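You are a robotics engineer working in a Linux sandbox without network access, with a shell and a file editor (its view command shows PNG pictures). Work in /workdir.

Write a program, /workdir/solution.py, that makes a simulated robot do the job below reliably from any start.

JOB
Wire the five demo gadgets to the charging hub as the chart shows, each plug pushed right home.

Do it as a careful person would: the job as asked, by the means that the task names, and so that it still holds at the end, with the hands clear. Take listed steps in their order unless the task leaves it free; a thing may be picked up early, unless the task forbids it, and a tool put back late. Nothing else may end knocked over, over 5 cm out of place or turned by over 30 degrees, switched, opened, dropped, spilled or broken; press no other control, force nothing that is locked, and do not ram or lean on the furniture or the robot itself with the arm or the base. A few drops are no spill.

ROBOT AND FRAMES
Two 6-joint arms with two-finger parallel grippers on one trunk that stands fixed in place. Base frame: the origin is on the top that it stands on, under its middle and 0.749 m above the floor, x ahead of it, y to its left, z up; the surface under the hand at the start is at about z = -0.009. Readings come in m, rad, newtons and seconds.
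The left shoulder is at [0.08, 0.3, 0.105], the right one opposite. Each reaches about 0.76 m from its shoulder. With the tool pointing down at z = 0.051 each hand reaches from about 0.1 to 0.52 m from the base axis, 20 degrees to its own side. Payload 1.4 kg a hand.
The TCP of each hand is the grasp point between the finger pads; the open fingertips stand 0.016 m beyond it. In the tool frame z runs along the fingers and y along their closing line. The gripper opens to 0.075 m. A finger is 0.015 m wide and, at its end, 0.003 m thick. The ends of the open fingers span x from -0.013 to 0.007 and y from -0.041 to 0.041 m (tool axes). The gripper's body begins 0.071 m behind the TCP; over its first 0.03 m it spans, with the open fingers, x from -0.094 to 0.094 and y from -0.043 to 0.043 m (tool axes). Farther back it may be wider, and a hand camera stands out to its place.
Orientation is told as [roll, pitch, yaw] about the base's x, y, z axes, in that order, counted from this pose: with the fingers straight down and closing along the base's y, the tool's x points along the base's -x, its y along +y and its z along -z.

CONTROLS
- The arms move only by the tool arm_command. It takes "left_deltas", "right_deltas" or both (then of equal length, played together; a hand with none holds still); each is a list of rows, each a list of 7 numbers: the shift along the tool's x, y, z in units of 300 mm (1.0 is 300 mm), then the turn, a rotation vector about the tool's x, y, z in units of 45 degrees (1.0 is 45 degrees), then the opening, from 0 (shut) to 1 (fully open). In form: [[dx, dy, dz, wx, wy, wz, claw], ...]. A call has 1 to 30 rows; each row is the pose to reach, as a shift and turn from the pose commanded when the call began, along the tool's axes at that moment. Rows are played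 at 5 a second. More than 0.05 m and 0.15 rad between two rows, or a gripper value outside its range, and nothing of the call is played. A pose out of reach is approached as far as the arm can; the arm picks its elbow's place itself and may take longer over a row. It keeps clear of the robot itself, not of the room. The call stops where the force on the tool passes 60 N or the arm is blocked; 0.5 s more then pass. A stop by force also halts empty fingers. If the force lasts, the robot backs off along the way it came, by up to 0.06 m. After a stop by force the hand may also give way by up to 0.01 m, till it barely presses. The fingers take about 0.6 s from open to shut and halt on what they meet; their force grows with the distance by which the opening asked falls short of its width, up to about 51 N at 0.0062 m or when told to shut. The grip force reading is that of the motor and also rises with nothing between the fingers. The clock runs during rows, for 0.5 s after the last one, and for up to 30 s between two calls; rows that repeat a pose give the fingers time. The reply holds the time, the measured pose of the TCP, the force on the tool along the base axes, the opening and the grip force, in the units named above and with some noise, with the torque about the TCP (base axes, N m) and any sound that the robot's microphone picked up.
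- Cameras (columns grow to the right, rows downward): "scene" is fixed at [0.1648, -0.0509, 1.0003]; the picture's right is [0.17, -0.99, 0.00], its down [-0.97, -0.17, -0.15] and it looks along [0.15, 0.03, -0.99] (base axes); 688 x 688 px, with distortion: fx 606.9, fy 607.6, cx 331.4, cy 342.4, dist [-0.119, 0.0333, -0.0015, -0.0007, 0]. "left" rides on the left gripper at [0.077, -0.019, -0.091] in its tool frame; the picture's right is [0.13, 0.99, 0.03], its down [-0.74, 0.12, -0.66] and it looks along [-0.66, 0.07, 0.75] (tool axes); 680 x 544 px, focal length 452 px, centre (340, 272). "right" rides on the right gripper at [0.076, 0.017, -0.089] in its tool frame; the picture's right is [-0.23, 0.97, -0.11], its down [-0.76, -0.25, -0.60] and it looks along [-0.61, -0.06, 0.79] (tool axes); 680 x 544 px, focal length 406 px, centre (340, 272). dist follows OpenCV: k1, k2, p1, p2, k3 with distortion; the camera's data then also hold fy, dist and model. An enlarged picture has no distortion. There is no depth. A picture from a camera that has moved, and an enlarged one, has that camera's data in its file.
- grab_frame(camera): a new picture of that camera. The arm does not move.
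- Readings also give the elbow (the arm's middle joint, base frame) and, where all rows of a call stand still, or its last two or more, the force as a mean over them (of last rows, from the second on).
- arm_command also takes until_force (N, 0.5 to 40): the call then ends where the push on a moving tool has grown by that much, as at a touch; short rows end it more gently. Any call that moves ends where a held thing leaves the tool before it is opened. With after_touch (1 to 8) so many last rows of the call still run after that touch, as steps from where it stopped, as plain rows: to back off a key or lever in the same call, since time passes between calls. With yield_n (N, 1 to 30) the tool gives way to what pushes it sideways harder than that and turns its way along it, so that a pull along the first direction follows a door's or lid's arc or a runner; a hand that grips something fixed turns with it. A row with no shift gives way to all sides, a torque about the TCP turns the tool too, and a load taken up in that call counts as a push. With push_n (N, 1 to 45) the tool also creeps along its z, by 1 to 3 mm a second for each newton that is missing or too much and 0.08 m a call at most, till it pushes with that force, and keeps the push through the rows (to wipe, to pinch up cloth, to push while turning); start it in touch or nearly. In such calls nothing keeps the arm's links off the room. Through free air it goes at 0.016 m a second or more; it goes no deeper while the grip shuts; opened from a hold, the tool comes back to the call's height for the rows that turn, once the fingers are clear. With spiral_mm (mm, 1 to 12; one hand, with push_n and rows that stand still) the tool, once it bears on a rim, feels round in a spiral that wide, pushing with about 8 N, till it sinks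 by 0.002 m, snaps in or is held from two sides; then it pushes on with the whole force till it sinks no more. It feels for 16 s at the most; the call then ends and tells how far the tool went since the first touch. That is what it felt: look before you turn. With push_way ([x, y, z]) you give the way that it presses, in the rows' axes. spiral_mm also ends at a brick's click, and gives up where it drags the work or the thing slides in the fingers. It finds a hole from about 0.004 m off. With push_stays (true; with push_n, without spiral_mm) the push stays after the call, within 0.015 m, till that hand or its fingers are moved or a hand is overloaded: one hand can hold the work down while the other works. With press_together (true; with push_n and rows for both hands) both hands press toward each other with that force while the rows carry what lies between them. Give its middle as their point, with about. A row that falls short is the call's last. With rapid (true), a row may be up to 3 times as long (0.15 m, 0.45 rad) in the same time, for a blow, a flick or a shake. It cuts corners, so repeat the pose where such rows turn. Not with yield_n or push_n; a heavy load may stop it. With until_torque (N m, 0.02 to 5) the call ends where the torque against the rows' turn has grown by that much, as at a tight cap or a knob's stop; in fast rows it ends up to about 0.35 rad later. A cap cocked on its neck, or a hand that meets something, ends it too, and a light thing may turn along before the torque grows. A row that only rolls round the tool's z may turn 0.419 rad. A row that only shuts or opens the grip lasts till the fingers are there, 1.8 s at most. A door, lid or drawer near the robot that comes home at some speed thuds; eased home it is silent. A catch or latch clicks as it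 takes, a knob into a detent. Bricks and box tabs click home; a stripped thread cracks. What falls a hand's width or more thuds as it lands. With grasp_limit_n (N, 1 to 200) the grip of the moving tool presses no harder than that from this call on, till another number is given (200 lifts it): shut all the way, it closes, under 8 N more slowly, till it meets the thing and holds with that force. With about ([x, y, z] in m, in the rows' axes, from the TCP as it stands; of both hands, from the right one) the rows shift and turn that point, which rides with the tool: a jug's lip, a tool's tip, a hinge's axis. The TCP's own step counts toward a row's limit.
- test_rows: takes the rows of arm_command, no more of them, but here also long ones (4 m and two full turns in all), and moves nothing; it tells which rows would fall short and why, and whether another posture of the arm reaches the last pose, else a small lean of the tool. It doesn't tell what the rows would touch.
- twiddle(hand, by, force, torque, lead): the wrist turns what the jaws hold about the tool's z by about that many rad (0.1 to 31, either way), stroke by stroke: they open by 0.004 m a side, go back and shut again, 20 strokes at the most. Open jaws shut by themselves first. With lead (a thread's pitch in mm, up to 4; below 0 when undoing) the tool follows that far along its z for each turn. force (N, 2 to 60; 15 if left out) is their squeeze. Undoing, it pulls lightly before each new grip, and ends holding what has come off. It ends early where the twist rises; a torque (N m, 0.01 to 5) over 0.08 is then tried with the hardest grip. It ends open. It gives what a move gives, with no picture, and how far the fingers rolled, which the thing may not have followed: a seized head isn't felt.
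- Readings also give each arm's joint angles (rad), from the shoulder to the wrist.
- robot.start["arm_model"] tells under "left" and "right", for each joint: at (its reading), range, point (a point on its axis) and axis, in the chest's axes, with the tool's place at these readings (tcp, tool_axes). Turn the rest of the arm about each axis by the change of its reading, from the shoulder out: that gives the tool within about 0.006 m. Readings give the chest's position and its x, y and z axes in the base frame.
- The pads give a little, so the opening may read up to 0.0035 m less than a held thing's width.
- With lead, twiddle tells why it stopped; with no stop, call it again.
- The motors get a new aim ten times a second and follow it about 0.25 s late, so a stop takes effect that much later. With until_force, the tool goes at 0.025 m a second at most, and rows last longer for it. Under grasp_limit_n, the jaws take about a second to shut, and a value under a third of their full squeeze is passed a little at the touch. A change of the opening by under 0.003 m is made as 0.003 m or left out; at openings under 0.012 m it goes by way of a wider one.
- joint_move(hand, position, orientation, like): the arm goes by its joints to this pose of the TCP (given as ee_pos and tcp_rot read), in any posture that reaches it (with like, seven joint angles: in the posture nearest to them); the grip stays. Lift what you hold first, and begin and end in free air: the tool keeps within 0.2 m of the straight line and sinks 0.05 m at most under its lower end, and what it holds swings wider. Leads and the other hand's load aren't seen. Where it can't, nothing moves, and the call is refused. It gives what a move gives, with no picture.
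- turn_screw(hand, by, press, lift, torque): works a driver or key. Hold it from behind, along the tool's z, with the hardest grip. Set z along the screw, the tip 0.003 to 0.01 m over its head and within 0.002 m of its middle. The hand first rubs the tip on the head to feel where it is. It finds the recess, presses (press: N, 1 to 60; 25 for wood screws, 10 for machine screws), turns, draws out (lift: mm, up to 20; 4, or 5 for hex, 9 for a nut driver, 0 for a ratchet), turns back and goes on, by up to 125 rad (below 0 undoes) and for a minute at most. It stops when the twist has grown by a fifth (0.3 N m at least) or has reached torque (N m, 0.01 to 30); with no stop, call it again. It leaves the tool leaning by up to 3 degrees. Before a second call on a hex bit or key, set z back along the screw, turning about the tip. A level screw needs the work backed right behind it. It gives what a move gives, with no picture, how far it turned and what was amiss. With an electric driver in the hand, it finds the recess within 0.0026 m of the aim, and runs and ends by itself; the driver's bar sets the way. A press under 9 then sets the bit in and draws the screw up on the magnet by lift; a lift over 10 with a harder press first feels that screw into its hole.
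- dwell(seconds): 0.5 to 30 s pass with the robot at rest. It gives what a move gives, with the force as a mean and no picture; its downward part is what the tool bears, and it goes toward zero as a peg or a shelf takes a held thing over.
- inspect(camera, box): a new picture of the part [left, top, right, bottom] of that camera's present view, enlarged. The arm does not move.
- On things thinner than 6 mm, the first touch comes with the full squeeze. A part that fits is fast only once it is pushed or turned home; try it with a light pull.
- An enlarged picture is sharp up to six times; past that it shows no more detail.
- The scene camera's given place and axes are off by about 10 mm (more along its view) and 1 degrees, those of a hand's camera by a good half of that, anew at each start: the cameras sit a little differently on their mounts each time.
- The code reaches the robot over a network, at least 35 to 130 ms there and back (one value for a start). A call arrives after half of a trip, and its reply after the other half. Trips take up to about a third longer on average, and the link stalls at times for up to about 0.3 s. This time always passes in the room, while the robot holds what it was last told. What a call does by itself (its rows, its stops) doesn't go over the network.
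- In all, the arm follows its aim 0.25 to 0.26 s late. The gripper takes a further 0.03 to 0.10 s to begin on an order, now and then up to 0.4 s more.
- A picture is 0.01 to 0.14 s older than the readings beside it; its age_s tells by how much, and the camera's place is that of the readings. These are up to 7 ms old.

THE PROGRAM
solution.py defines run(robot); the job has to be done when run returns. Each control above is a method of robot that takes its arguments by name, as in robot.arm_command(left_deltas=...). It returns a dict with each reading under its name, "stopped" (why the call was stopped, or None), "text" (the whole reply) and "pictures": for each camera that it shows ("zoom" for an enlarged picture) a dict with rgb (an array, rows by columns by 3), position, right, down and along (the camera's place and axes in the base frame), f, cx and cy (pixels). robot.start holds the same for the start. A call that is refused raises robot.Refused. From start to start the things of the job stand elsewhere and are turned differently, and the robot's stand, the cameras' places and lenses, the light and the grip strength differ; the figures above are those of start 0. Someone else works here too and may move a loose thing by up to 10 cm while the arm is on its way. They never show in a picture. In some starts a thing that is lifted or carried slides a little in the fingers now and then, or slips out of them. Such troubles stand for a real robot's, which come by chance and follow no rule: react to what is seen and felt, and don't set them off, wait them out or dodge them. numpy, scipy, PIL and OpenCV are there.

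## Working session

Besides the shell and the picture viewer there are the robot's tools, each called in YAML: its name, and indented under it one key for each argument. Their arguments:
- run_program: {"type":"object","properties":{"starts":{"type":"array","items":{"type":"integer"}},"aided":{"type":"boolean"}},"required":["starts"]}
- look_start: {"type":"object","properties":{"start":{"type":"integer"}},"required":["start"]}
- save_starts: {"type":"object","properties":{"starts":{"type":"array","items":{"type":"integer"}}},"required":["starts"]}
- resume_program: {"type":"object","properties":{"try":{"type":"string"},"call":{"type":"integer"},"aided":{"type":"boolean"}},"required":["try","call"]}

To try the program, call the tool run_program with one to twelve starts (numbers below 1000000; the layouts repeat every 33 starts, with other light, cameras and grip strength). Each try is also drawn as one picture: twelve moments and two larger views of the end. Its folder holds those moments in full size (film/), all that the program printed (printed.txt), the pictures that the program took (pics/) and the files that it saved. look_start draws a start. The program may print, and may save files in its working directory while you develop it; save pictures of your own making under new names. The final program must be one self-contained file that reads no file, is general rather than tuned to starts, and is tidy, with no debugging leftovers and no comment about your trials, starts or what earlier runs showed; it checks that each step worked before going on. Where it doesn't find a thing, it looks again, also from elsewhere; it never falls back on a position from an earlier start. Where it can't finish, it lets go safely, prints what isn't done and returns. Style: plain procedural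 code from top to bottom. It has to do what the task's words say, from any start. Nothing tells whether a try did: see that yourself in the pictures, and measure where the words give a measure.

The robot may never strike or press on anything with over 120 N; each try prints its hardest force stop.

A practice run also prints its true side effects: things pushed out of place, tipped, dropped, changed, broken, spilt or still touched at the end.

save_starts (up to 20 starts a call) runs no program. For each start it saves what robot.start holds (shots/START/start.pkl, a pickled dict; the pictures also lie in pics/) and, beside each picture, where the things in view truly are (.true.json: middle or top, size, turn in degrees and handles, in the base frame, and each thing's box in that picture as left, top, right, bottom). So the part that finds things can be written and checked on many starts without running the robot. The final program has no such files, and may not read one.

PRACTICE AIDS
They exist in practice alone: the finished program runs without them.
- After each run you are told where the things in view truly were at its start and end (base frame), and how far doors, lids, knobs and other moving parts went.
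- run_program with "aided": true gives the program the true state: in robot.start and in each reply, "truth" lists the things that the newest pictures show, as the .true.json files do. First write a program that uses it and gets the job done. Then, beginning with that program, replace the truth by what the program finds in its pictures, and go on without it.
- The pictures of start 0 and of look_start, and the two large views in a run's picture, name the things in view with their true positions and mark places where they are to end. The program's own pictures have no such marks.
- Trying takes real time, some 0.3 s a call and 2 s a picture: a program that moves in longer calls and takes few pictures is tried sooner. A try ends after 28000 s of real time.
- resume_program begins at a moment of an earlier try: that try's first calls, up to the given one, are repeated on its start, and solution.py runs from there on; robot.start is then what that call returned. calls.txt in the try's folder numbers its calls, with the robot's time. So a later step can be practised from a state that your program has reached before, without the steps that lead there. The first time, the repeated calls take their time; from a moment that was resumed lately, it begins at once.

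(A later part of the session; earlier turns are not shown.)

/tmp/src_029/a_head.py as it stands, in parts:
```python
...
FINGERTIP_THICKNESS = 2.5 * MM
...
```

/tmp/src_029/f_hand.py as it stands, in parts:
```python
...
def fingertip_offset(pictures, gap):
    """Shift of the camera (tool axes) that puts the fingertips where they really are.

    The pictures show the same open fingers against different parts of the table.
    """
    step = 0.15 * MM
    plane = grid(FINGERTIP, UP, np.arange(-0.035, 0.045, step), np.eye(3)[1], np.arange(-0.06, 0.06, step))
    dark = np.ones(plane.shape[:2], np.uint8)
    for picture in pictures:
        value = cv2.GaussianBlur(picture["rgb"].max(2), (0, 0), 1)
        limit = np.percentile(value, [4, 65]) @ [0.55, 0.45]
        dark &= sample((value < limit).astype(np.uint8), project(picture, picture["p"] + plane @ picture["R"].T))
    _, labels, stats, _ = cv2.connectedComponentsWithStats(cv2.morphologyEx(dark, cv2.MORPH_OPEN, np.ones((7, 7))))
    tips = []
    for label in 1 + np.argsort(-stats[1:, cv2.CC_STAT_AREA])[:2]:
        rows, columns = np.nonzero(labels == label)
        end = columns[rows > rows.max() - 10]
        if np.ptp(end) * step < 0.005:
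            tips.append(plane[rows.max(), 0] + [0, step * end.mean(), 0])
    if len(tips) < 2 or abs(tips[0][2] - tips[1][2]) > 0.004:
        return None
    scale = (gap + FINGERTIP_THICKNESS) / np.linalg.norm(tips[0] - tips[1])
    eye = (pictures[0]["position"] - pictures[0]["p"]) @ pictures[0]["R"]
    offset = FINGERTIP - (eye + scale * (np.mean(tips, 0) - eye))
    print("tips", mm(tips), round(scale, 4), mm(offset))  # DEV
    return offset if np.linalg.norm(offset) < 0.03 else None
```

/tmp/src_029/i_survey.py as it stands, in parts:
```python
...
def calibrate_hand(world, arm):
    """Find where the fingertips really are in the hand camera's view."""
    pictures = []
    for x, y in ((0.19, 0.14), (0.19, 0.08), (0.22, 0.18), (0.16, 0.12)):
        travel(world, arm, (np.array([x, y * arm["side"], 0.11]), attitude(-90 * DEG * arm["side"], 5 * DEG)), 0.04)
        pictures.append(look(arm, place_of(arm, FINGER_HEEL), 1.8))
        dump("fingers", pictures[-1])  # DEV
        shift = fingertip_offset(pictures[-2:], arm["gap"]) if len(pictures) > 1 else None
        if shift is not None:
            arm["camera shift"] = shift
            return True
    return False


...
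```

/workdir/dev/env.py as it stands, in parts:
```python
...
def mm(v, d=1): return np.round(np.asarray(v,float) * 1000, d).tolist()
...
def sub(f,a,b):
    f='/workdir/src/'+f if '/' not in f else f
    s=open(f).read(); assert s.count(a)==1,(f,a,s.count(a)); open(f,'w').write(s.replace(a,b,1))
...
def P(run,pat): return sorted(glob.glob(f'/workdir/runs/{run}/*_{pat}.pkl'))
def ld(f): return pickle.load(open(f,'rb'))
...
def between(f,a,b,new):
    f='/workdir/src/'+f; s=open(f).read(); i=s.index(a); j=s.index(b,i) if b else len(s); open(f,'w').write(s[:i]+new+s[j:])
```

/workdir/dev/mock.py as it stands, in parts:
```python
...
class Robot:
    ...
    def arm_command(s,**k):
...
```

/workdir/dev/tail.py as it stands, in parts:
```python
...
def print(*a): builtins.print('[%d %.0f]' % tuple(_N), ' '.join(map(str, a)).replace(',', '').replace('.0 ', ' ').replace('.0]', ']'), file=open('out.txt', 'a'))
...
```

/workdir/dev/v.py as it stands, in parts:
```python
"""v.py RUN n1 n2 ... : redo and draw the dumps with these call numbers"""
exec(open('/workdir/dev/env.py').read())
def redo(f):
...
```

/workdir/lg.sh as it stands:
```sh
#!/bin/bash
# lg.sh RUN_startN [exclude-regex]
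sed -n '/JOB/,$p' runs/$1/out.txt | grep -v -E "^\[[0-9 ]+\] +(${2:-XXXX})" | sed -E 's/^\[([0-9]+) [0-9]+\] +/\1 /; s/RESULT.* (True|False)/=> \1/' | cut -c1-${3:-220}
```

run_program:
  starts: [2,17,31,5,0,18,25,27]
  aided: true

```text
start 2: the program ran to its end; ended at 1034 s after 775 calls; force stops 0; side effects: none; picture: runs/029_start2/film.png
truly, at the start (base frame, m): yellow lead middle [0.332, -0.041, -0.004]; yellow large plug middle [0.357, 0.099, -0.003], turned 26.0 degrees; yellow round plug middle [0.23, -0.163, -0.002], turned 160.0 degrees; red lead middle [0.149, -0.093, -0.005]; red large plug middle [0.138, 0.067, -0.003], turned 24.0 degrees; red small plug middle [0.175, -0.239, -0.003], turned -124.0 degrees; green lead middle [0.317, -0.11, -0.003]; green large plug middle [0.342, 0.02, -0.003], turned 16.0 degrees; green round plug middle [0.284, -0.263, -0.002], turned 177.0 degrees; blue lead middle [0.349, -0.198, -0.005]; blue large plug middle [0.271, -0.052, -0.003], turned 33.0 degrees; blue small plug middle [0.371, -0.363, -0.003], turned 177.0 degrees; purple lead middle [0.192, -0.019, -0.003]; purple large plug middle [0.292, 0.113, -0.003], turned -45.0 degrees; purple small plug middle [0.17, -0.175, -0.003], turned -166.0 degrees; wiring chart middle [0.62, -0.149, 0.206], turned -97.0 degrees
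truly, at the end (base frame, m): yellow lead middle [0.348, -0.074, 0.027]; yellow large plug middle [0.378, -0.043, 0.011], turned -95.0 degrees; yellow round plug middle [0.441, -0.027, 0.058], turned -95.0 degrees; red lead middle [0.349, 0.029, 0.019]; red large plug middle [0.374, -0.083, 0.011], turned -96.0 degrees; red small plug middle [0.448, 0.077, 0.059], turned -95.0 degrees; green lead middle [0.338, -0.143, 0.033]; green large plug middle [0.37, -0.124, 0.011], turned -96.0 degrees; green round plug middle [0.421, -0.233, 0.058], turned -101.0 degrees; blue lead middle [0.311, -0.141, 0.008]; blue large plug middle [0.366, -0.164, 0.012], turned -97.0 degrees; blue small plug middle [0.277, -0.248, -0.001], turned 172.0 degrees; purple lead middle [0.304, -0.276, 0.018]; purple large plug middle [0.362, -0.207, 0.011], turned -91.0 degrees; purple small plug middle [0.409, -0.337, 0.058], turned -94.0 degrees; front cover middle [0.26, -0.56, 0.002], turned -96.0 degrees

start 17: the program ran to its end; ended at 723 s after 524 calls; force stops 0; side effects: none; picture: runs/029_start17/film.png
truly, at the start (base frame, m): yellow lead middle [0.26, 0.015, 0.002]; yellow large plug middle [0.341, 0.167, 0.002], turned -28.0 degrees; yellow round plug middle [0.175, -0.133, 0.004], turned 149.0 degrees; red lead middle [0.14, 0.057, 0.0]; red large plug middle [0.206, 0.194, 0.002], turned -46.0 degrees; red small plug middle [0.186, -0.08, 0.002], turned -166.0 degrees; green lead middle [0.297, -0.139, 0.0]; green large plug middle [0.33, 0.029, 0.002], turned -12.0 degrees; green round plug middle [0.26, -0.306, 0.003], turned 165.0 degrees; blue lead middle [0.225, -0.054, 0.002]; blue large plug middle [0.255, 0.109, 0.002], turned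 -21.0 degrees; blue small plug middle [0.263, -0.212, 0.002], turned -163.0 degrees; purple lead middle [0.293, 0.031, 0.001]; purple large plug middle [0.27, 0.174, 0.002], turned 60.0 degrees; purple small plug middle [0.351, -0.102, 0.003], turned -158.0 degrees; camera module middle [0.316, -0.458, 0.012], turned -101.0 degrees
truly, at the end (base frame, m): yellow lead middle [0.34, 0.033, 0.019]; yellow large plug middle [0.38, 0.05, 0.017], turned -101.0 degrees; yellow round plug middle [0.447, 0.055, 0.063], turned -100.0 degrees; red lead middle [0.342, 0.1, 0.054]; red large plug middle [0.372, 0.007, 0.018], turned -101.0 degrees; red small plug middle [0.462, 0.158, 0.064], turned -100.0 degrees; green lead middle [0.307, -0.098, 0.026]; green large plug middle [0.365, -0.035, 0.018], turned -101.0 degrees; green round plug middle [0.409, -0.149, 0.064], turned -101.0 degrees; blue lead middle [0.31, -0.076, 0.031]; blue large plug middle [0.357, -0.077, 0.017], turned -101.0 degrees; blue small plug middle [0.424, -0.046, 0.064], turned -100.0 degrees; purple lead middle [0.359, -0.165, 0.07]; purple large plug middle [0.349, -0.119, 0.018], turned -101.0 degrees; purple small plug middle [0.386, -0.249, 0.064], turned -103.0 degrees; front cover middle [0.222, -0.46, 0.008], turned -87.0 degrees

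start 31: the program ran to its end; ended at 866 s after 659 calls; force stops 0; side effects: none; picture: runs/029_start31/film.png
truly, at the start (base frame, m): yellow lead middle [0.312, 0.208, -0.006]; yellow large plug middle [0.275, 0.372, -0.004], turned 3.0 degrees; yellow round plug middle [0.316, 0.037, -0.002], turned 168.0 degrees; red lead middle [0.172, 0.044, -0.006]; red large plug middle [0.194, 0.207, -0.004], turned -14.0 degrees; red small plug middle [0.233, -0.093, -0.004], turned -126.0 degrees; green lead middle [0.355, 0.089, -0.005]; green large plug middle [0.38, 0.251, -0.004], turned -1.0 degrees; green round plug middle [0.321, -0.077, -0.002], turned 167.0 degrees; blue lead middle [0.284, -0.073, -0.006]; blue large plug middle [0.301, 0.086, -0.004], turned -28.0 degrees; blue small plug middle [0.36, -0.214, -0.004], turned -139.0 degrees; purple lead middle [0.212, 0.15, -0.006]; purple large plug middle [0.202, 0.319, -0.004], turned 6.0 degrees; purple small plug middle [0.214, -0.018, -0.004], turned -169.0 degrees; camera module middle [0.388, -0.364, 0.007], turned -92.0 degrees
truly, at the end (base frame, m): yellow lead middle [0.342, 0.148, 0.012]; yellow large plug middle [0.379, 0.148, 0.011], turned -97.0 degrees; yellow round plug middle [0.3, 0.104, -0.001], turned -45.0 degrees; red lead middle [0.331, 0.2, 0.032]; red large plug middle [0.378, 0.105, 0.011], turned -93.0 degrees; red small plug middle [0.445, 0.267, 0.058], turned -92.0 degrees; green lead middle [0.351, 0.038, 0.006]; green large plug middle [0.364, 0.188, -0.004], turned -13.0 degrees; green round plug middle [0.43, -0.044, 0.059], turned -93.0 degrees; blue lead middle [0.325, 0.016, 0.029]; blue large plug middle [0.374, 0.02, 0.011],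 turned -93.0 degrees; blue small plug middle [0.436, 0.059, 0.059], turned -92.0 degrees; purple lead middle [0.32, -0.109, 0.027]; purple large plug middle [0.372, -0.023, 0.012], turned -92.0 degrees; purple small plug middle [0.427, -0.148, 0.058], turned -92.0 degrees; chassis middle [0.251, -0.483, 0.003], turned -80.0 degrees

start 5: the program ran to its end; ended at 1231 s after 890 calls; force stops 0; side effects: none; picture: runs/029_start5/film.png
truly, at the start (base frame, m): yellow lead middle [0.268, -0.056, 0.004]; yellow large plug middle [0.216, 0.082, 0.004], turned 27.0 degrees; yellow round plug middle [0.31, -0.218, 0.003], turned -170.0 degrees; red lead middle [0.162, -0.19, 0.001]; red large plug middle [0.138, -0.037, 0.002], turned -16.0 degrees; red small plug middle [0.255, -0.312, 0.004], turned -125.0 degrees; green lead middle [0.271, -0.129, 0.001]; green large plug middle [0.18, 0.009, 0.002], turned 46.0 degrees; green round plug middle [0.311, -0.294, 0.003], turned -173.0 degrees; blue lead middle [0.245, -0.13, 0.004]; blue large plug middle [0.21, 0.019, 0.002], turned 29.0 degrees; blue small plug middle [0.164, -0.251, 0.002], turned 114.0 degrees; purple lead middle [0.251, -0.084, 0.002]; purple large plug middle [0.305, 0.058, 0.004], turned -56.0 degrees; purple small plug middle [0.226, -0.251, 0.002], turned 173.0 degrees; wiring chart middle [0.541, -0.195, 0.207], turned -92.0 degrees
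truly, at the end (base frame, m): yellow lead middle [0.271, -0.055, 0.006]; yellow large plug middle [0.313, 0.008, 0.016], turned -87.0 degrees; yellow round plug middle [0.32, -0.203, 0.004], turned -175.0 degrees; red lead middle [0.276, 0.051, 0.021]; red large plug middle [0.168, -0.071, 0.004], turned 129.0 degrees; red small plug middle [0.376, 0.133, 0.063], turned -90.0 degrees; green lead middle [0.251, -0.187, 0.006]; green large plug middle [0.311, -0.073, 0.016], turned -91.0 degrees; green round plug middle [0.32, -0.33, 0.003], turned -134.0 degrees; blue lead middle [0.234, -0.092, 0.005]; blue large plug middle [0.31, -0.114, 0.017], turned -92.0 degrees; blue small plug middle [0.129, -0.019, 0.004], turned 47.0 degrees; purple lead middle [0.253, -0.084, 0.001]; purple large plug middle [0.304, 0.059, 0.003], turned -57.0 degrees; purple small plug middle [0.226, -0.251, 0.002], turned 172.0 degrees; front cover middle [0.205, -0.51, 0.007], turned -114.0 degrees

start 0: the program ran to its end; ended at 998 s after 751 calls; force stops 0; side effects: none; picture: runs/029_start0/film.png
truly, at the start (base frame, m): yellow lead middle [0.343, 0.026, -0.004]; yellow large plug middle [0.343, 0.194, -0.005], turned 17.0 degrees; yellow round plug middle [0.333, -0.146, -0.003], turned 174.0 degrees; red lead middle [0.172, 0.006, -0.007]; red large plug middle [0.109, 0.152, -0.005], turned 47.0 degrees; red small plug middle [0.19, -0.16, -0.005], turned -168.0 degrees; green lead middle [0.374, -0.079, -0.007]; green large plug middle [0.354, 0.091, -0.005], turned 7.0 degrees; green round plug middle [0.394, -0.25, -0.003], turned -173.0 degrees; blue lead middle [0.279, -0.005, -0.006]; blue large plug middle [0.289, 0.164, -0.005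], turned -5.0 degrees; blue small plug middle [0.318, -0.164, -0.005], turned -151.0 degrees; purple lead middle [0.266, 0.082, -0.007]; purple large plug middle [0.328, 0.239, -0.005], turned -20.0 degrees; purple small plug middle [0.198, -0.073, -0.005], turned 154.0 degrees; camera module middle [0.477, -0.416, 0.006], turned -80.0 degrees
truly, at the end (base frame, m): yellow lead middle [0.344, 0.051, 0.015]; yellow large plug middle [0.356, 0.077, 0.01], turned -80.0 degrees; yellow round plug middle [0.41, 0.11, 0.058], turned -82.0 degrees; red lead middle [0.312, 0.137, 0.022]; red large plug middle [0.364, 0.037, 0.01], turned -80.0 degrees; red small plug middle [0.392, 0.212, 0.057], turned -80.0 degrees; green lead middle [0.344, -0.075, 0.016]; green large plug middle [0.36, 0.054, -0.003], turned -15.0 degrees; green round plug middle [0.448, -0.095, 0.058], turned -80.0 degrees; blue lead middle [0.331, -0.056, 0.02]; blue large plug middle [0.379, -0.043, 0.01], turned -81.0 degrees; blue small plug middle [0.429, 0.007, 0.057], turned -77.0 degrees; purple lead middle [0.268, -0.023, -0.001]; purple large plug middle [0.386, -0.083, 0.009], turned -82.0 degrees; purple small plug middle [0.213, -0.033, -0.004], turned -142.0 degrees; front cover middle [0.349, -0.452, 0.001], turned -104.0 degrees

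start 18: the program ran to its end; ended at 766 s after 538 calls; force stops 0; side effects: none; picture: runs/029_start18/film.png
truly, at the start (base frame, m): yellow lead middle [0.318, 0.07, 0.002]; yellow large plug middle [0.286, 0.239, 0.004], turned 11.0 degrees; yellow round plug middle [0.343, -0.099, 0.005], turned -177.0 degrees; red lead middle [0.166, 0.014, 0.002]; red large plug middle [0.129, 0.179, 0.004], turned 0.0 degrees; red small plug middle [0.154, -0.142, 0.004], turned 148.0 degrees; green lead middle [0.31, -0.095, 0.004]; green large plug middle [0.364, 0.061, 0.005], turned -1.0 degrees; green round plug middle [0.289, -0.243, 0.005], turned -135.0 degrees; blue lead middle [0.365, -0.156, 0.002]; blue large plug middle [0.352, 0.015, 0.004], turned -2.0 degrees; blue small plug middle [0.392, -0.324, 0.004], turned -170.0 degrees; purple lead middle [0.202, 0.076, 0.002]; purple large plug middle [0.248, 0.234, 0.004], turned -13.0 degrees; purple small plug middle [0.249, -0.064, 0.004], turned -130.0 degrees; camera module middle [0.365, -0.43, 0.015], turned -93.0 degrees
truly, at the end (base frame, m): yellow lead middle [0.325, 0.055, 0.025]; yellow large plug middle [0.359, 0.084, 0.02], turned -92.0 degrees; yellow round plug middle [0.425, 0.097, 0.065], turned -93.0 degrees; red lead middle [0.313, 0.142, 0.034]; red large plug middle [0.356, 0.041, 0.019], turned -94.0 degrees; red small plug middle [0.427, 0.201, 0.065], turned -93.0 degrees; green lead middle [0.303, -0.072, 0.021]; green large plug middle [0.355, -0.003, 0.019], turned -93.0 degrees; green round plug middle [0.413, -0.112, 0.065], turned -90.0 degrees; blue lead middle [0.319, -0.061, 0.024]; blue large plug middle [0.353, -0.047, 0.019], turned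 -93.0 degrees; blue small plug middle [0.416, -0.007, 0.065], turned -93.0 degrees; purple lead middle [0.295, -0.168, 0.033]; purple large plug middle [0.35, -0.091, 0.02], turned -94.0 degrees; purple small plug middle [0.404, -0.214, 0.066], turned -93.0 degrees; chassis middle [0.222, -0.536, 0.011], turned -91.0 degrees

start 25: the program ran to its end; ended at 1175 s after 847 calls; force stops 0; side effects: none; picture: runs/029_start25/film.png
truly, at the start (base frame, m): yellow lead middle [0.335, 0.101, -0.004]; yellow large plug middle [0.385, 0.264, -0.003], turned -17.0 degrees; yellow round plug middle [0.285, -0.065, -0.001], turned 163.0 degrees; red lead middle [0.178, 0.084, -0.005]; red large plug middle [0.12, 0.242, -0.003], turned 18.0 degrees; red small plug middle [0.187, -0.081, -0.003], turned 164.0 degrees; green lead middle [0.354, 0.035, -0.002]; green large plug middle [0.341, 0.201, -0.002], turned 11.0 degrees; green round plug middle [0.356, -0.122, 0.0], turned -135.0 degrees; blue lead middle [0.241, 0.05, -0.005]; blue large plug middle [0.247, 0.22, -0.003], turned -3.0 degrees; blue small plug middle [0.236, -0.118, -0.003], turned 165.0 degrees; purple lead middle [0.362, 0.138, 0.003]; purple large plug middle [0.354, 0.307, -0.003], turned -2.0 degrees; purple small plug middle [0.391, -0.026, 0.032], turned -166.0 degrees; phone battery middle [0.27, -0.515, 0.008], turned -104.0 degrees
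truly, at the end (base frame, m): yellow lead middle [0.355, 0.097, 0.015]; yellow large plug middle [0.401, 0.109, 0.012], turned -105.0 degrees; yellow round plug middle [0.461, 0.116, 0.06], turned -104.0 degrees; red lead middle [0.366, 0.177, 0.032]; red large plug middle [0.39, 0.069, 0.012], turned -105.0 degrees; red small plug middle [0.488, 0.217, 0.059], turned -104.0 degrees; green lead middle [0.328, -0.004, 0.016]; green large plug middle [0.38, 0.03, 0.011], turned -106.0 degrees; green round plug middle [0.41, -0.085, 0.059], turned -104.0 degrees; blue lead middle [0.327, -0.007, 0.016]; blue large plug middle [0.37, -0.009, 0.011], turned -105.0 degrees; blue small plug middle [0.437, 0.015, 0.059], turned -104.0 degrees; purple lead middle [0.291, -0.114, 0.02]; purple large plug middle [0.359, -0.049, 0.012], turned -105.0 degrees; purple small plug middle [0.385, -0.186, 0.06], turned -106.0 degrees; chassis middle [0.157, -0.496, 0.004], turned -88.0 degrees

start 27: the program ran to its end; ended at 24 s after 16 calls; force stops 0; side effects: none; picture: runs/029_start27/film.png
truly, at the start (base frame, m): yellow lead middle [0.293, -0.038, -0.003]; yellow large plug middle [0.281, 0.132, -0.003], turned 4.0 degrees; yellow round plug middle [0.3, -0.21, -0.001], turned 179.0 degrees; red lead middle [0.103, -0.017, -0.004]; red large plug middle [0.076, 0.15, -0.003], turned 2.0 degrees; red small plug middle [0.149, -0.178, -0.002], turned -178.0 degrees; green lead middle [0.184, 0.014, -0.004]; green large plug middle [0.147, 0.177, -0.003], turned 15.0 degrees; green round plug middle [0.182, -0.156, -0.001], turned 173.0 degrees; blue lead middle [0.285, -0.118, -0.004]; blue large plug middle [0.301, 0.052, -0.003],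 turned -2.0 degrees; blue small plug middle [0.269, -0.287, -0.002], turned 177.0 degrees; purple lead middle [0.253, 0.148, -0.004]; purple large plug middle [0.279, 0.313, -0.003], turned -18.0 degrees; purple small plug middle [0.257, -0.014, -0.002], turned 166.0 degrees; wiring chart middle [0.549, 0.078, 0.207], turned -92.0 degrees
truly, at the end (base frame, m): yellow lead middle [0.293, -0.038, -0.003]; yellow large plug middle [0.281, 0.132, -0.003], turned 4.0 degrees; yellow round plug middle [0.3, -0.21, -0.001], turned 179.0 degrees; red lead middle [0.103, -0.017, -0.004]; red large plug middle [0.076, 0.15, -0.003], turned 2.0 degrees; red small plug middle [0.149, -0.178, -0.002], turned -178.0 degrees; green lead middle [0.184, 0.014, -0.004]; green large plug middle [0.147, 0.177, -0.003], turned 15.0 degrees; green round plug middle [0.182, -0.156, -0.001], turned 173.0 degrees; blue lead middle [0.285, -0.118, -0.004]; blue large plug middle [0.301, 0.052, -0.003], turned -2.0 degrees; blue small plug middle [0.269, -0.287, -0.002], turned 177.0 degrees; purple lead middle [0.253, 0.148, -0.004]; purple large plug middle [0.279, 0.313, -0.003], turned -18.0 degrees; purple small plug middle [0.257, -0.014, -0.002], turned 166.0 degrees; chassis middle [0.195, -0.551, 0.004], turned -86.0 degrees
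```

```bash
cd /workdir && cat runs/029_start27/out.txt | tail; python3 dev/sum.py 029_start2 029_start17 029_start31 029_start18
```

```text
[7 9] rig [311.4 20.1 -4] -0.3 41.1
[15 19] Nothing is wired: could not find the left hand's fingertips.
== 029_start2
36 gre la plug r: h-4,-5,30 | h-4,-5,30 HOME24 T
74 gre ro plug r: h-8,-6,41 | h-8,-6,41 HOME24 T
114 yel la shif l: F
138 yel la plug r: h-5,-7,36 | h-5,-7,36 HOME24 T
182 yel ro tug r: F
206 yel ro tug r: F
230 yel ro shif r: F
254 pur la plug r: h-6,-7,36 | h-6,-7,36 HOME19 T
287 pur sm tug r: F
311 pur sm tug l: F
328 pur sm tug r: F
352 pur sm shif l: F
380 pur sm shif r: F
405 red la plug r: h-4,-7,36 | h-4,-7,36 HOME19 T
441 red sm shif r: F
466 red sm plug l: h-8,-7,44 | h-8,-7,44 MISSED2 | h-7,-7,44 MISSED2 HOME24 T
520 blu la plug r: h-5,-4,36 | h-4,-4,36 HOME19 T
553 pur sm plug r: h-12,-7,41 | h-12,-7,41 MISSED2 | h-13,-7,39 MISSED2 MISSED2 HOME24 T
620 blu sm None None: F
624 blu sm None None: F
628 blu sm None None: F
632 blu sm None None: F
636 blu sm None None: F
640 yel ro shif r: F
666 blu sm None None: F
670 yel ro plug l: h-8,-5,40 | h-8,-5,40 HOME19 T
705 blu sm tug r: F
723 blu sm tug r: F
749 blu sm tug r: F
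== 029_start17
39 gre la plug r: h-3,-6,36 | h-2,-7,36 HOME19 T
74 blu la plug r: h-5,-6,36 | h-4,-6,36 HOME19 T
106 blu sm plug l: h-9,-7,43 | h-9,-7,43 HOME19 T
144 yel la plug r: h-5,-5,42 | h-4,-5,42 HOME19 T
180 yel ro plug l: h-6,-7,40 | h-5,-8,41 HOME24 T
218 pur la shif l: F
242 pur la plug r: h-6,-5,41 | h-5,-5,41 nosock | h-5,-5,41 nosock | h-5,-5,41 nosock F
280 pur la plug r: h-5,-6,35 | h-5,-6,35 HOME24 T
319 pur sm plug r: h-13,-6,42 | h-12,-6,42 MISSED2 | h-12,-6,40 MISSED2 HOME19 T
374 gre ro shif r: refit0.66 F
397 gre ro plug r: h-6,-6,41 | h-6,-6,41 noclose MISSED2 | h-5,-6,41 nosock | h-5,-6,41 nosock | h-6,-6,41 noclose HOME19 T
455 red la plug l: h-6,-7,36 | h-6,-7,36 HOME19 T
488 red sm plug l: h-10,-7,43 | h-9,-7,43 HOME24 T
== 029_start31
35 yel la plug l: h-7,-7,36 | h-6,-7,36 HOME19 T
68 yel ro shif r: F
92 gre la None None: F
95 gre la None None: F
98 gre la None None: F
101 yel ro shif l: F
125 yel ro tug l: F
148 blu la plug r: h-6,-7,36 | h-5,-7,36 HOME19 T
185 yel ro shif l: F
208 yel ro shif r: F
232 yel ro shif l: F
254 gre la None None: F
257 yel ro tug l: F
281 gre la None None: F
284 yel ro shif l: F
292 gre la None None: F
295 yel ro shif r: F
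321 gre la None None: F
324 pur la shif l: F
347 pur la plug l: h-6,-7,36 | h-6,-7,35 HOME2 T
377 pur sm tug l: F
399 pur sm shif l: F
423 pur sm shif r: refit0.68 F
446 pur sm plug r: h-10,-7,43 | h-9,-7,43 HOME19 T
478 blu sm plug r: h-10,-6,43 | h-11,-6,43 HOME2 T
512 gre la None None: F
515 red la plug r: h-7,-7,42 | h-7,-7,42 HOME19 T
550 red sm plug l: h-9,-7,44 | h-9,-7,44 HOME19 T
584 gre la None None: F
587 gre ro plug l: refit0.64 h-4,-8,48 refit0.55 h5,-9,28 refit0.66 h-8,-8,42 | h-9,-8,41 HOME2 T
== 029_start18
35 gre la tug r: F
57 gre la plug l: h-4,-7,38 | h-4,-7,35 HOME19 T
92 blu la tug l: F
115 blu la tug r: F
138 blu la plug r: h-5,-7,36 | h-5,-7,36 HOME19 T
171 blu sm tug r: F
193 blu sm plug r: h-10,-7,43 | h-10,-7,43 HOME19 T
224 gre ro plug r: h-6,-8,41 | h-6,-8,41 HOME19 T
256 yel la plug r: h-7,-6,42 | h-6,-6,42 MISSED2 | h-6,-6,42 HOME19 T
308 yel ro plug l: spot0.72/0 refit0.5 poor | h-6,-7,43 HOME19 T
342 pur la plug l: h-6,-6,28 | h-5,-6,28 HOME19 T
373 pur sm plug r: h-10,-6,42 | h-10,-6,42 HOME2 T
402 red la tug r: F
417 red la tug l: F
440 red la plug r: h-5,-6,36 | h-5,-6,36 nosock | h-5,-6,36 HOME2 T
476 red sm plug l: h-11,-6,44 | h-11,-6,44 MISSED2 | h-11,-6,42 MISSED2 MISSED2 HOME19 T
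```

```bash
cd /workdir; cat runs/029_start27/out.txt; ls runs/029_start27/*.pkl; grep -h tips runs/029_*/out.txt | cut -c1-110; python3 dev/v.py 029_start27 9 11 13 15 c4
```

```text
[7 9] rig [311.4 20.1 -4] -0.3 41.1
[15 19] Nothing is wired: could not find the left hand's fingertips.
runs/029_start27/0009_fingers.pkl
runs/029_start27/0011_fingers.pkl
runs/029_start27/0013_fingers.pkl
runs/029_start27/0015_fingers.pkl
[10 15] tips [[2.5 19.6 15.3] [2.5 -21 15.5]] 1.048 [3.5 -0.3 -7]
[22 34] tips [[2.5 -18.1 14.4] [2.5 24.2 14.4]] 1.0047 [0.3 -3 -1.3]
[11 14] tips [[2.5 19.3 13.1] [2.5 -21.7 12.8]] 1.0362 [2.9 0.7 -3.1]
[23 32] tips [[2.5 -21.9 13.1] [2.5 19 13.8]] 1.0413 [3.1 2.2 -4.1]
[11 15] tips [[2.5 22.9 6.5] [2.5 -17.7 6.3]] 1.0455 [3.6 -3.3 2.8]
[23 33] tips [[2.5 -22.1 16.5] [2.5 21.9 16.2]] 0.9648 [-2.9 -0.3 1]
[11 15] tips [[2.5 22 19.5] [2.5 -26.8 20]] 0.8674 [-9.5 3.8 8.2]
[23 34] tips [[2.5 -19.7 6.8] [2.5 19.4 7.1]] 1.0843 [6.1 1.7 -1.5]
[10 15] tips [[2.5 18.9 7.5] [2.5 -23.5 8.1]] 1.0037 [0.3 2.2 5.4]
[22 33] tips [[2.5 -29.3 26.7] [2.5 21.6 25.8]] 0.8378 [-12.2 1.6 6.6]
[15 19] Nothing is wired: could not find the left hand's fingertips.
[11 15] tips [[2.5 23.5 12.3] [2.5 -19.6 12.6]] 0.9861 [-1.1 -1.7 2.5]
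[23 33] tips [[2.5 -20.2 18.5] [2.5 20 17.9]] 1.0569 [4.4 1.3 -10.8]
[11 14] tips [[2.5 27.6 22.2] [2.5 -15.9 22.1]] 0.9769 [-1.8 -5.4 -6]
[23 33] tips [[2.5 -21.1 12.8] [2.5 25.4 13.7]] 0.9141 [-6.5 -2.7 9.5]
```

View /tmp/v.png

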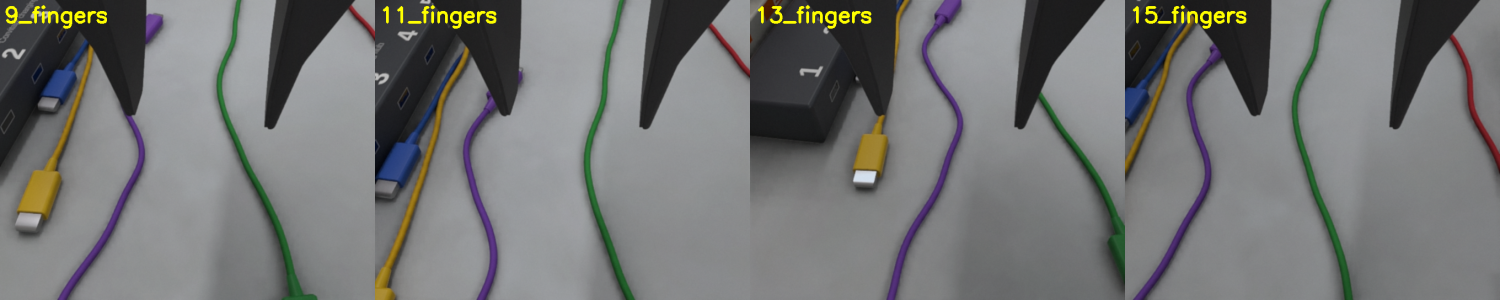

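```bash
cd /workdir && cat > /tmp/a.py <<'E'
exec(open('/workdir/dev/env.py').read())
between('f_hand.py','    _, labels, stats, _ = cv2.connectedComponentsWithStats(cv2.morphologyEx(dark','    scale = (gap + FINGERTIP_THICKNESS)','''    dark = cv2.morphologyEx(dark, cv2.MORPH_OPEN, np.ones((7, 7)))
    beyond = cv2.dilate(np.roll(dark, -1, 0), np.ones((15, 51)), anchor=(25, 0))
    tips = []
    for column, row in cv2.connectedComponentsWithStats(dark & ~beyond)[3][1:].astype(int):
        end, finger = (dark[max(row - rows, 0):row + 1, max(column - 40, 0):column + 41] for rows in (9, 70))
        if end.any(0).sum() * step < 0.005 and finger.shape == (71, 81) and finger.any(1).all():
            tips.append(plane[row, column - 40] + [0, step * np.nonzero(end)[1].mean(), 0])
    pairs = [(a, b) for a, b in itertools.combinations(tips, 2) if abs(a[2] - b[2]) < 0.003 and abs(a[1] - b[1]) > 0.7 * gap]
    if len(pairs) != 1:
        return None
    tips = pairs[0]
''')
sub('i_survey.py','((0.19, 0.14), (0.19, 0.08), (0.22, 0.18), (0.16, 0.12))','((0.19, 0.14), (0.19, 0.08), (0.22, 0.18), (0.16, 0.12), (0.15, 0.06), (0.2, 0.22))')
E
python3 /tmp/a.py; cat > /tmp/a.py <<'E'
exec(open('/workdir/dev/env.py').read())
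for r in sorted(glob.glob('runs/02[4-9]_start*')):
    F=[ld(f) for f in P(r[5:],'fingers')]
    print(r,[ (lambda x: x is not None and mm(x))(fingertip_offset(F[i:i+2],F[i]['gap'])) for i in (range(0,len(F)-1,2) if r[5:]!='029_start27' else range(3))])
E
python3 /tmp/a.py | grep -v ^tips; python3 dev/sum.py 029_start0 029_start5 029_start25
```

```text
runs/024_start17 [[3.0, 0.7, -3.2], [3.0, 2.2, -4.0]]
runs/024_start2 [[-9.5, 3.7, 8.2], [6.2, 1.6, -1.6]]
runs/024_start31 [[-1.2, -1.7, 2.6], [4.4, 1.3, -10.8]]
runs/025_start17 []
runs/025_start31 []
runs/026_start31 []
runs/027_start17 [[2.9, 0.7, -3.1], [3.0, 2.2, -4.0]]
runs/027_start2 [[-9.5, 3.8, 8.2], [6.1, 1.6, -1.4]]
runs/027_start31 [[-1.1, -1.7, 2.6], [4.5, 1.3, -10.8]]
runs/028_start17 [[3.0, 0.7, -3.2], [3.1, 2.2, -4.2]]
runs/028_start2 [[-9.4, 3.7, 8.2], [6.0, 1.6, -1.4]]
runs/028_start31 [[-1.2, -1.7, 2.7], [4.5, 1.3, -10.8]]
runs/028_start5 [[-1.7, -5.4, -6.2], [-6.4, -2.8, 9.4]]
runs/029_start0 [[3.5, -0.3, -7.0], [0.3, -3.0, -1.3]]
runs/029_start17 [[2.9, 0.7, -3.1], [3.1, 2.2, -4.1]]
runs/029_start18 [[3.6, -3.3, 2.8], [-2.9, -0.3, 1.0]]
runs/029_start2 [[-9.5, 3.8, 8.2], [6.1, 1.7, -1.5]]
runs/029_start25 [[0.3, 2.2, 5.4], [-12.2, 1.6, 6.6]]
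runs/029_start27 [[3.2, 2.6, 3.2], [3.2, 2.6, 3.2], [3.2, 2.6, 3.1]]
runs/029_start31 [[-1.1, -1.7, 2.5], [4.4, 1.3, -10.8]]
runs/029_start5 [[-1.8, -5.4, -6.0], [-6.5, -2.7, 9.5]]
== 029_start0
34 gre la None None: F
37 gre la None None: F
40 gre la None None: F
43 yel la tug r: F
65 gre la None None: F
68 yel la plug r: h-4,-7,36 | h-4,-7,36 HOME2 T
103 red la plug r: nospot F
110 red la plug r: h-4,-5,42 | h-4,-5,42 HOME19 T
143 red sm plug l: h-8,-2,43 h-11,-7,43 | h-10,-7,43 HOME2 T
194 yel ro plug l: refit0.64 h-5,-1,40 refit0.66 h-6,-2,40 refit0.51 h-7,-1,41 STOPPED F
269 yel ro plug l: h-9,-7,40 | h-9,-7,40 noclose HOME2 T
302 blu la tug l: pop F
325 yel la plug l: h-5,-7,36 | h-4,-7,36 HOME2 T
357 blu la plug r: h-6,-6,36 | h-6,-6,36 HOME2 T
390 pur la tug l: F
414 pur la plug r: h-5,-6,35 | h-5,-7,35 HOME2 T
447 pur sm tug r: F
468 pur sm tug l: F
483 pur sm tug r: F
504 pur sm shif l: F
528 pur sm shif r: F
551 pur sm shif l: F
574 pur sm shif r: refit0.66 F
597 pur sm shif l: F
620 blu sm plug r: h-11,-6,44 | h-11,-6,44 HOME2 T
654 gre la None None: F
657 pur sm shif l: F
681 gre la None None: F
684 gre la None None: F
687 gre la None None: F
690 gre la None None: F
693 gre ro shif r: F
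718 gre ro plug r: refit0.66 h-7,-8,41 | h-7,-8,41 HOME19 T
== 029_start5
38 gre la plug r: h-6,-6,36 | h-6,-7,36 HOME19 T
68 blu la plug r: h-6,-7,36 | h-6,-7,36 HOME19 T
100 blu sm tug r: F
111 blu sm tug r: F
123 blu sm tug r: F
133 gre ro tug r: F
143 gre ro tug r: F
153 gre ro tug r: F
163 pur la plug r: spot0.21/0.18 F
168 pur la plug r: spot0.38/0.19 refit0.43 gap0.0 refit0.48 gap0.0 refit0.5 gap0.0 F
193 pur la shif r: spot0.15/0.13 F
198 blu sm tug r: F
208 gre ro tug r: F
218 blu sm tug r: F
228 red la plug r: spot0.52/0.44 gap0.0 gap0.0 gap0.0 F
253 red la plug r: spot0.45/0.23 gap0.0 gap0.0 gap0.0 F
281 red la shif r: gap0.0 gap0.0 gap0.0 F
306 gre ro tug r: F
317 blu sm tug r: F
327 blu sm tug r: F
337 gre ro tug r: F
347 gre ro tug r: F
358 pur la tug r: F
368 blu sm tug r: F
378 red la shif l: F
400 gre ro tug r: F
410 pur la shif r: refit0.67 gap0.0 gap0.0 gap0.0 F
435 red la plug r: gap0.0 gap0.0 gap0.0 F
460 gre ro tug r: F
470 blu sm tug r: F
480 pur la tug l: F
487 red la shif r: gap0.0 gap0.0 gap0.0 F
512 pur la shif r: refit0.62 gap0.0 gap0.0 gap0.0 F
537 red la plug r: spot0.7/0.59 gap0.0 gap0.0 gap0.0 F
563 pur la tug r: F
573 red la shif r: gap0.0 gap0.0 gap0.0 F
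598 pur la tug l: F
605 pur sm plug r: nospot F
610 pur sm plug r: spot0.14/0.15 F
615 pur sm shif r: spot0.24/0.43 F
620 pur sm tug r: F
630 pur sm tug l: F
637 pur sm shif r: gap0.0 gap0.0 gap0.0 F
662 pur sm tug r: F
672 pur sm shif r: gap0.0 gap0.0 gap0.0 F
697 pur sm tug l: F
704 red la shif l: F
728 red sm plug r: spot0.47/0.46 refit0.0 F
739 red sm shif r: gap0.0 gap0.0 gap0.0 F
770 red sm tug r: TIGHT F
782 red sm plug r: spot0.67/0.64 h-8,-4,45 | h-8,-4,45 nosock | h-8,-4,45 MISSED2 | h-8,-4,45 nosock | h-8,-4,45 MISSED2 HOME19 T
848 yel la plug r: h-7,-4,35 | h-6,-4,34 noclose HOME24 T
== 029_start25
33 gre la shif l: F
56 gre la shif l: F
80 gre la plug l: h-3,-5,29 | h-4,-3,15 STOPPED STOPPED STOPPED STUCK35 | h-4,-2,32 nosock STOPPED | gap0.0 F
134 gre la tug l: F
156 gre la plug l: h-3,-7,51 h-6,-5,51 h-4,-7,50 | h-7,-8,35 HOME19 T
228 blu la plug r: h-4,-6,42 | h-4,-6,42 HOME24 T
264 blu sm plug l: h-14,-7,43 h-11,-7,43 | h-12,-7,43 HOME19 T
314 gre ro tug l: F
337 gre ro plug l: refit0.67 h-6,-9,40 | h-6,-9,41 HOME24 T
372 yel la plug l: h-6,-6,36 | h-6,-6,36 HOME19 T
403 yel ro plug l: h-8,-9,41 | h-8,-9,41 HOME24 T
437 pur la plug l: h-4,-6,36 | h-4,-6,36 nosock | h-4,-7,36 nosock | h-3,-7,36 nosock F
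475 pur la shif l: gapedge F
499 pur la shif l: gapedge F
519 pur la shif l: gapedge F
542 pur la shif l: gapedge F
563 pur la shif l: gap9.6 gap9.6 gap8.9 F
601 pur la tug l: F
625 red la tug r: F
642 red la tug r: F
649 red la tug l: F
671 pur la plug r: h-3,-6,37 | h-3,-6,37 HOME19 T
704 pur sm tug r: F
724 pur sm plug r: h-13,-7,40 | h-12,-7,43 HOME19 T
756 red la shif r: F
777 red la plug l: h-4,-6,34 | h-3,-7,34 HOME2 T
807 red sm plug l: spot0.56/0 gap0.0 h-14,-7,44 | h-13,-7,44 HOME19 T
```

```bash
cd /workdir && head -24 runs/029_start5/out.txt | cut -c1-170; ./lg.sh 029_start5 'ORDER|lean' 200 | sed -n 1,75p
```

```text
[7 8] rig [332.6 -70.9 -4] -0.3 41.1
[11 14] tips [[2.5 27.6 22.2] [2.5 -15.9 22.1]] 0.9769 [-1.8 -5.4 -6]
[13 18]   lean [2.1 0.4 -2.1] [2.1 0.4 -2.1]
[13 18] ports left [-3.2 -5.7 9.1] 0.88
[15 21]   lean [3 0.4 -1.5] [2.8 0.4 -1.5]
[16 21]   gadget round [0.41 0.92] -6 [2 2] True
[17 21]   gadget small [1 0.2] 3.1 [1.9 1.2] True
[18 21]   gadget small [1 0.41] -0.4 [2.1 1.8] True
[23 33] tips [[2.5 -21.1 12.8] [2.5 25.4 13.7]] 0.9141 [-6.5 -2.7 9.5]
[25 37]   lean [4.7 -2.4 -1] [4.7 -2.4 -1]
[25 37] ports right [7.8 -20.8 -2.5] 0.92
[27 40]   lean [5.3 -2.3 1.1] [5.1 -2.3 0.7]
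[28 40]   gadget round [0.33 0.91] -15.3 [3.5 -4.2] True
[29 40]   gadget small [1 0.29] -10.4 [0.4 -4.4] True
[30 40]   gadget small [1 0.47] -6.8 [5.9 -4.9] True
[35 49] chart by hand left True
[36 53] chart hues [  47.    1.  135. -137.  -93.]
[36 53] names [  47.    2.  136. -137.  -88.] [1 2 -1 0 -2] [-0.11  0.95  0.85  0.91  0.78] 0.2
[38 53] ORDER yl 4.9 rl 3.3 gl 0.2 bl 1 pl 2.7
[38 53] JOB green large turn 0 ([192 -2] 137 14.6 1.66) truth ([180 9 2] 136 88) ('plug in' 'right' 0 [0 -36 0] None)
[40 60]   spot [1 10 -2] [3 4 1] 0.91 0.63
[42 62]   refit [1 -2 0.7] [-0.3 -0.5 -0.3] 0.73
[47 67]   lower [0.1 0 19.4] [19.4 13.3 6.9 2 -0.6] [0.8 1.3 -0.6] 3.6
[50 70]   held [-6.3 0 -6.5] [-0.7 -35.8 -0] 0.41 gap 14.4 0.959
38 JOB green large turn 0 ([192 -2] 137 14.6 1.66) truth ([180 9 2] 136 88) ('plug in' 'right' 0 [0 -36 0] None)
40 spot [1 10 -2] [3 4 1] 0.91 0.63
42 refit [1 -2 0.7] [-0.3 -0.5 -0.3] 0.73
47 lower [0.1 0 19.4] [19.4 13.3 6.9 2 -0.6] [0.8 1.3 -0.6] 3.6
50 held [-6.3 0 -6.5] [-0.7 -35.8 -0] 0.41 gap 14.4 0.959
53 held [-6.1 -0 -6.6] [-0.6 -35.6 -0.7] 0.51 gap 14.4 0.959
54 socket [-1.8 3.4 -1.2] 0.99
56 sight [-3 -1.5 1.2] [0.2 0.1 0.8]
57 close [0 0.9 1.4] 0.99
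58 poke [-0 -0.9 0.4]
62 heard: snap
62 push home (2 4.5 2.3 0.6) (2 3.2 0.2 0.4) (19 8.4 2.9 1.2) (2 7.5 0.5 0.2) 
65 => True
68 JOB blue large turn 0 ([221 11] 115 15.2 1.68) truth ([208 21 2] 114 89) ('plug in' 'right' 0 [0 -36 0] None)
70 spot [-2 9 -5] [3 3 1] 0.91 0.74
72 refit [1.4 -1.9 -0] [-0.4 0.3 -0.5] 0.9
78 lower [0.6 1.6 20.3] [20.3 14.9 8.7 3.9 0.5 -0.8] [0.7 0.3 -0.8] 6.7
81 held [-5.8 -0 -6.6] [-0.6 -36.3 0.1] 0.61 gap 14.4 0.959
84 held [-5.7 -0 -6.6] [-0.6 -36.3 -0.5] 0.61 gap 14.4 0.959
85 socket [-5.3 4.4 -3.1] 0.99
88 sight [-1.9 -2.6 1.3] [0.3 1 1.5] [-0 1 1.2]
89 close [-0 0.6 2.6] 0.99
90 poke [1 0.2 0.2]
93 heard: snap
94 push home (2 5.2 2.7 0.8) (2 4 0.6 -0.2) (19 9.6 3.6 0.7) (2 8.1 0.5 -0.2) 
97 => True
100 JOB blue small turn 0 ([173 -265] -133 12 1.65) truth ([160 -252 4] -134 90) ('tug' 'right' 2.48 [0 0 180] ([212 -155] 46.0))
102 cord at -6.5 0.78
105 lower [5.4 0.7 41.9] [41.9 41.9] [5.4 0.7 41.9] 13.9
106 cord gap 0.0
108 => False
111 JOB blue small turn 1 ([173 -265] -133 12.1 1.65) truth ([160 -252 4] -134 90) ('tug' 'right' 3.28 [0 0 180] ([212 -155] 46.0))
113 cord at -7 0.78
117 lower [2.1 -0 46.2] [46.2 43.9 43.9] [3.5 1.9 43.9] 21.9
118 cord gap 0.0
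120 => False
121 PARK OFF [11 5.5 18.3]
123 JOB blue small turn 2 ([172 -265] -133 12 1.65) truth ([160 -252 4] -134 90) ('tug' 'right' 4.08 [0 0 180] ([211 -155] 45.0))
125 cord at -6.5 0.78
127 lower [3.4 0.5 53.8] [53.8] [3.4 0.5 53.8] 19.7
128 cord gap 0.0
130 => False
131 PARK OFF [10.5 8.9 17]
133 JOB green round turn 0 ([334 -336] -44 11.2 1.6) truth ([317 -324 3] -44 90) ('tug' 'right' 2.44 [0 -20 0] ([233 -237] -44.0))
135 cord at -13 0.75
137 lower [1.8 1.5 53.7] [53.7] [1.8 1.5 53.7] 19.7
138 cord gap 0.0
140 => False
141 PARK OFF [12.7 2.8 20.5]
143 JOB green round turn 1 ([334 -336] -44 11.2 1.6) truth ([317 -324 3] -44 90) ('tug' 'right' 3.24 [0 -38 0] ([250 -255] -44.0))
145 cord at -13.5 0.98
147 lower [2.6 0.7 54.4] [54.4] [2.6 0.7 54.4] 20.5
148 cord gap 0.0
150 => False
151 PARK OFF [10.9 4.4 20.1]
153 JOB green round turn 2 ([334 -336] -44 11.2 1.6) truth ([317 -324 3] -44 90) ('tug' 'right' 4.04 [0 -38 0] ([250 -255] -44.0))
155 cord at -13.5 0.97
157 lower [2.4 2 53.6] [53.6] [2.4 2 53.6] 19.7
158 cord gap 0.0
160 => False
161 PARK OFF [12.6 3.3 18.1]
163 JOB purple large turn 0 ([319 49] 35 15 1.64) truth ([305 58 4] 33 79) ('plug in' 'right' 0.29 [0 -36 0] None)
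165 spot [-1 -5 -5] [2 2 1] 0.21 0.18
165 => False
166 PARK OFF [13.4 5.1 19.6]
168 JOB purple large turn 1 ([319 49] 34 15 1.64) truth ([305 58 4] 33 79) ('plug in' 'right' 1.09 [0 -36 0] None)
170 spot [-9 -6 -7] [1 -6 2] 0.38 0.19
172 refit [-2.9 3.7 1.3] [-5.3 3.4 -4.1] 0.43
173 lower [3.7 0.3 37.8] [37.8] [3.7 0.3 37.8] 23.4
174 gap 0.0
178 refit [0.6 -3.7 1.7] [1.6 2.2 1.3] 0.48
179 lower [4.2 4.1 35.1] [35.1] [4.2 4.1 35.1] 21.7
180 gap 0.0
184 refit [-0.8 0.4 0.6] [-1.4 2.7 -1.3] 0.5
185 lower [3.7 -0.9 35.6] [35.6] [3.7 -0.9 35.6] 21.0
```

```bash
cd /workdir && sed -n '100,108p' runs/029_start5/calls.txt | cut -c1-400; ls runs/029_start5 | grep -v pkl; grep -rh -i -E "short|reach" runs/*/printed.txt runs/*/out.txt | grep -v "OUT OF REACH" | cut -c1-300 | sort | uniq | head
```

```text
100 148.7 s inspect
101 152.8 s arm_command
102 152.8 s inspect
103 154.1 s arm_command
104 154.8 s arm_command
105 155.6 s arm_command
106 156.9 s arm_command
107 158.3 s arm_command
108 159.7 s arm_command
calls.txt
film
film.png
out.txt
pics
printed.txt
solution.py
[286 383]   out of reach
```

```bash
cd /workdir && cat > solution.py <<'E'
def run(robot):
    print(robot.start["text"][-700:])
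    print({k: v for k, v in robot.start.items() if k.startswith("right") or k == "stopped"})
    r = robot.test_rows(right_deltas=[[0, 0, z / 300, 0, 0, 0, 0.24] for z in (0, 5, 10, 20, 40)])
    print({k: v for k, v in r.items()})
    r = robot.arm_command(right_deltas=[[0, 0, z / 300, 0, 0, 0, 0.24] for z in (5, 10)])
    print(list(r), r["text"])
    r = robot.arm_command(right_deltas=[[0, 0, z / 300, 0, 0, 0, 0.24] for z in (-10, -20)])
    print(r["right_ee_pos"], r["text"][-300:])
E
```

```text
(no output)
```

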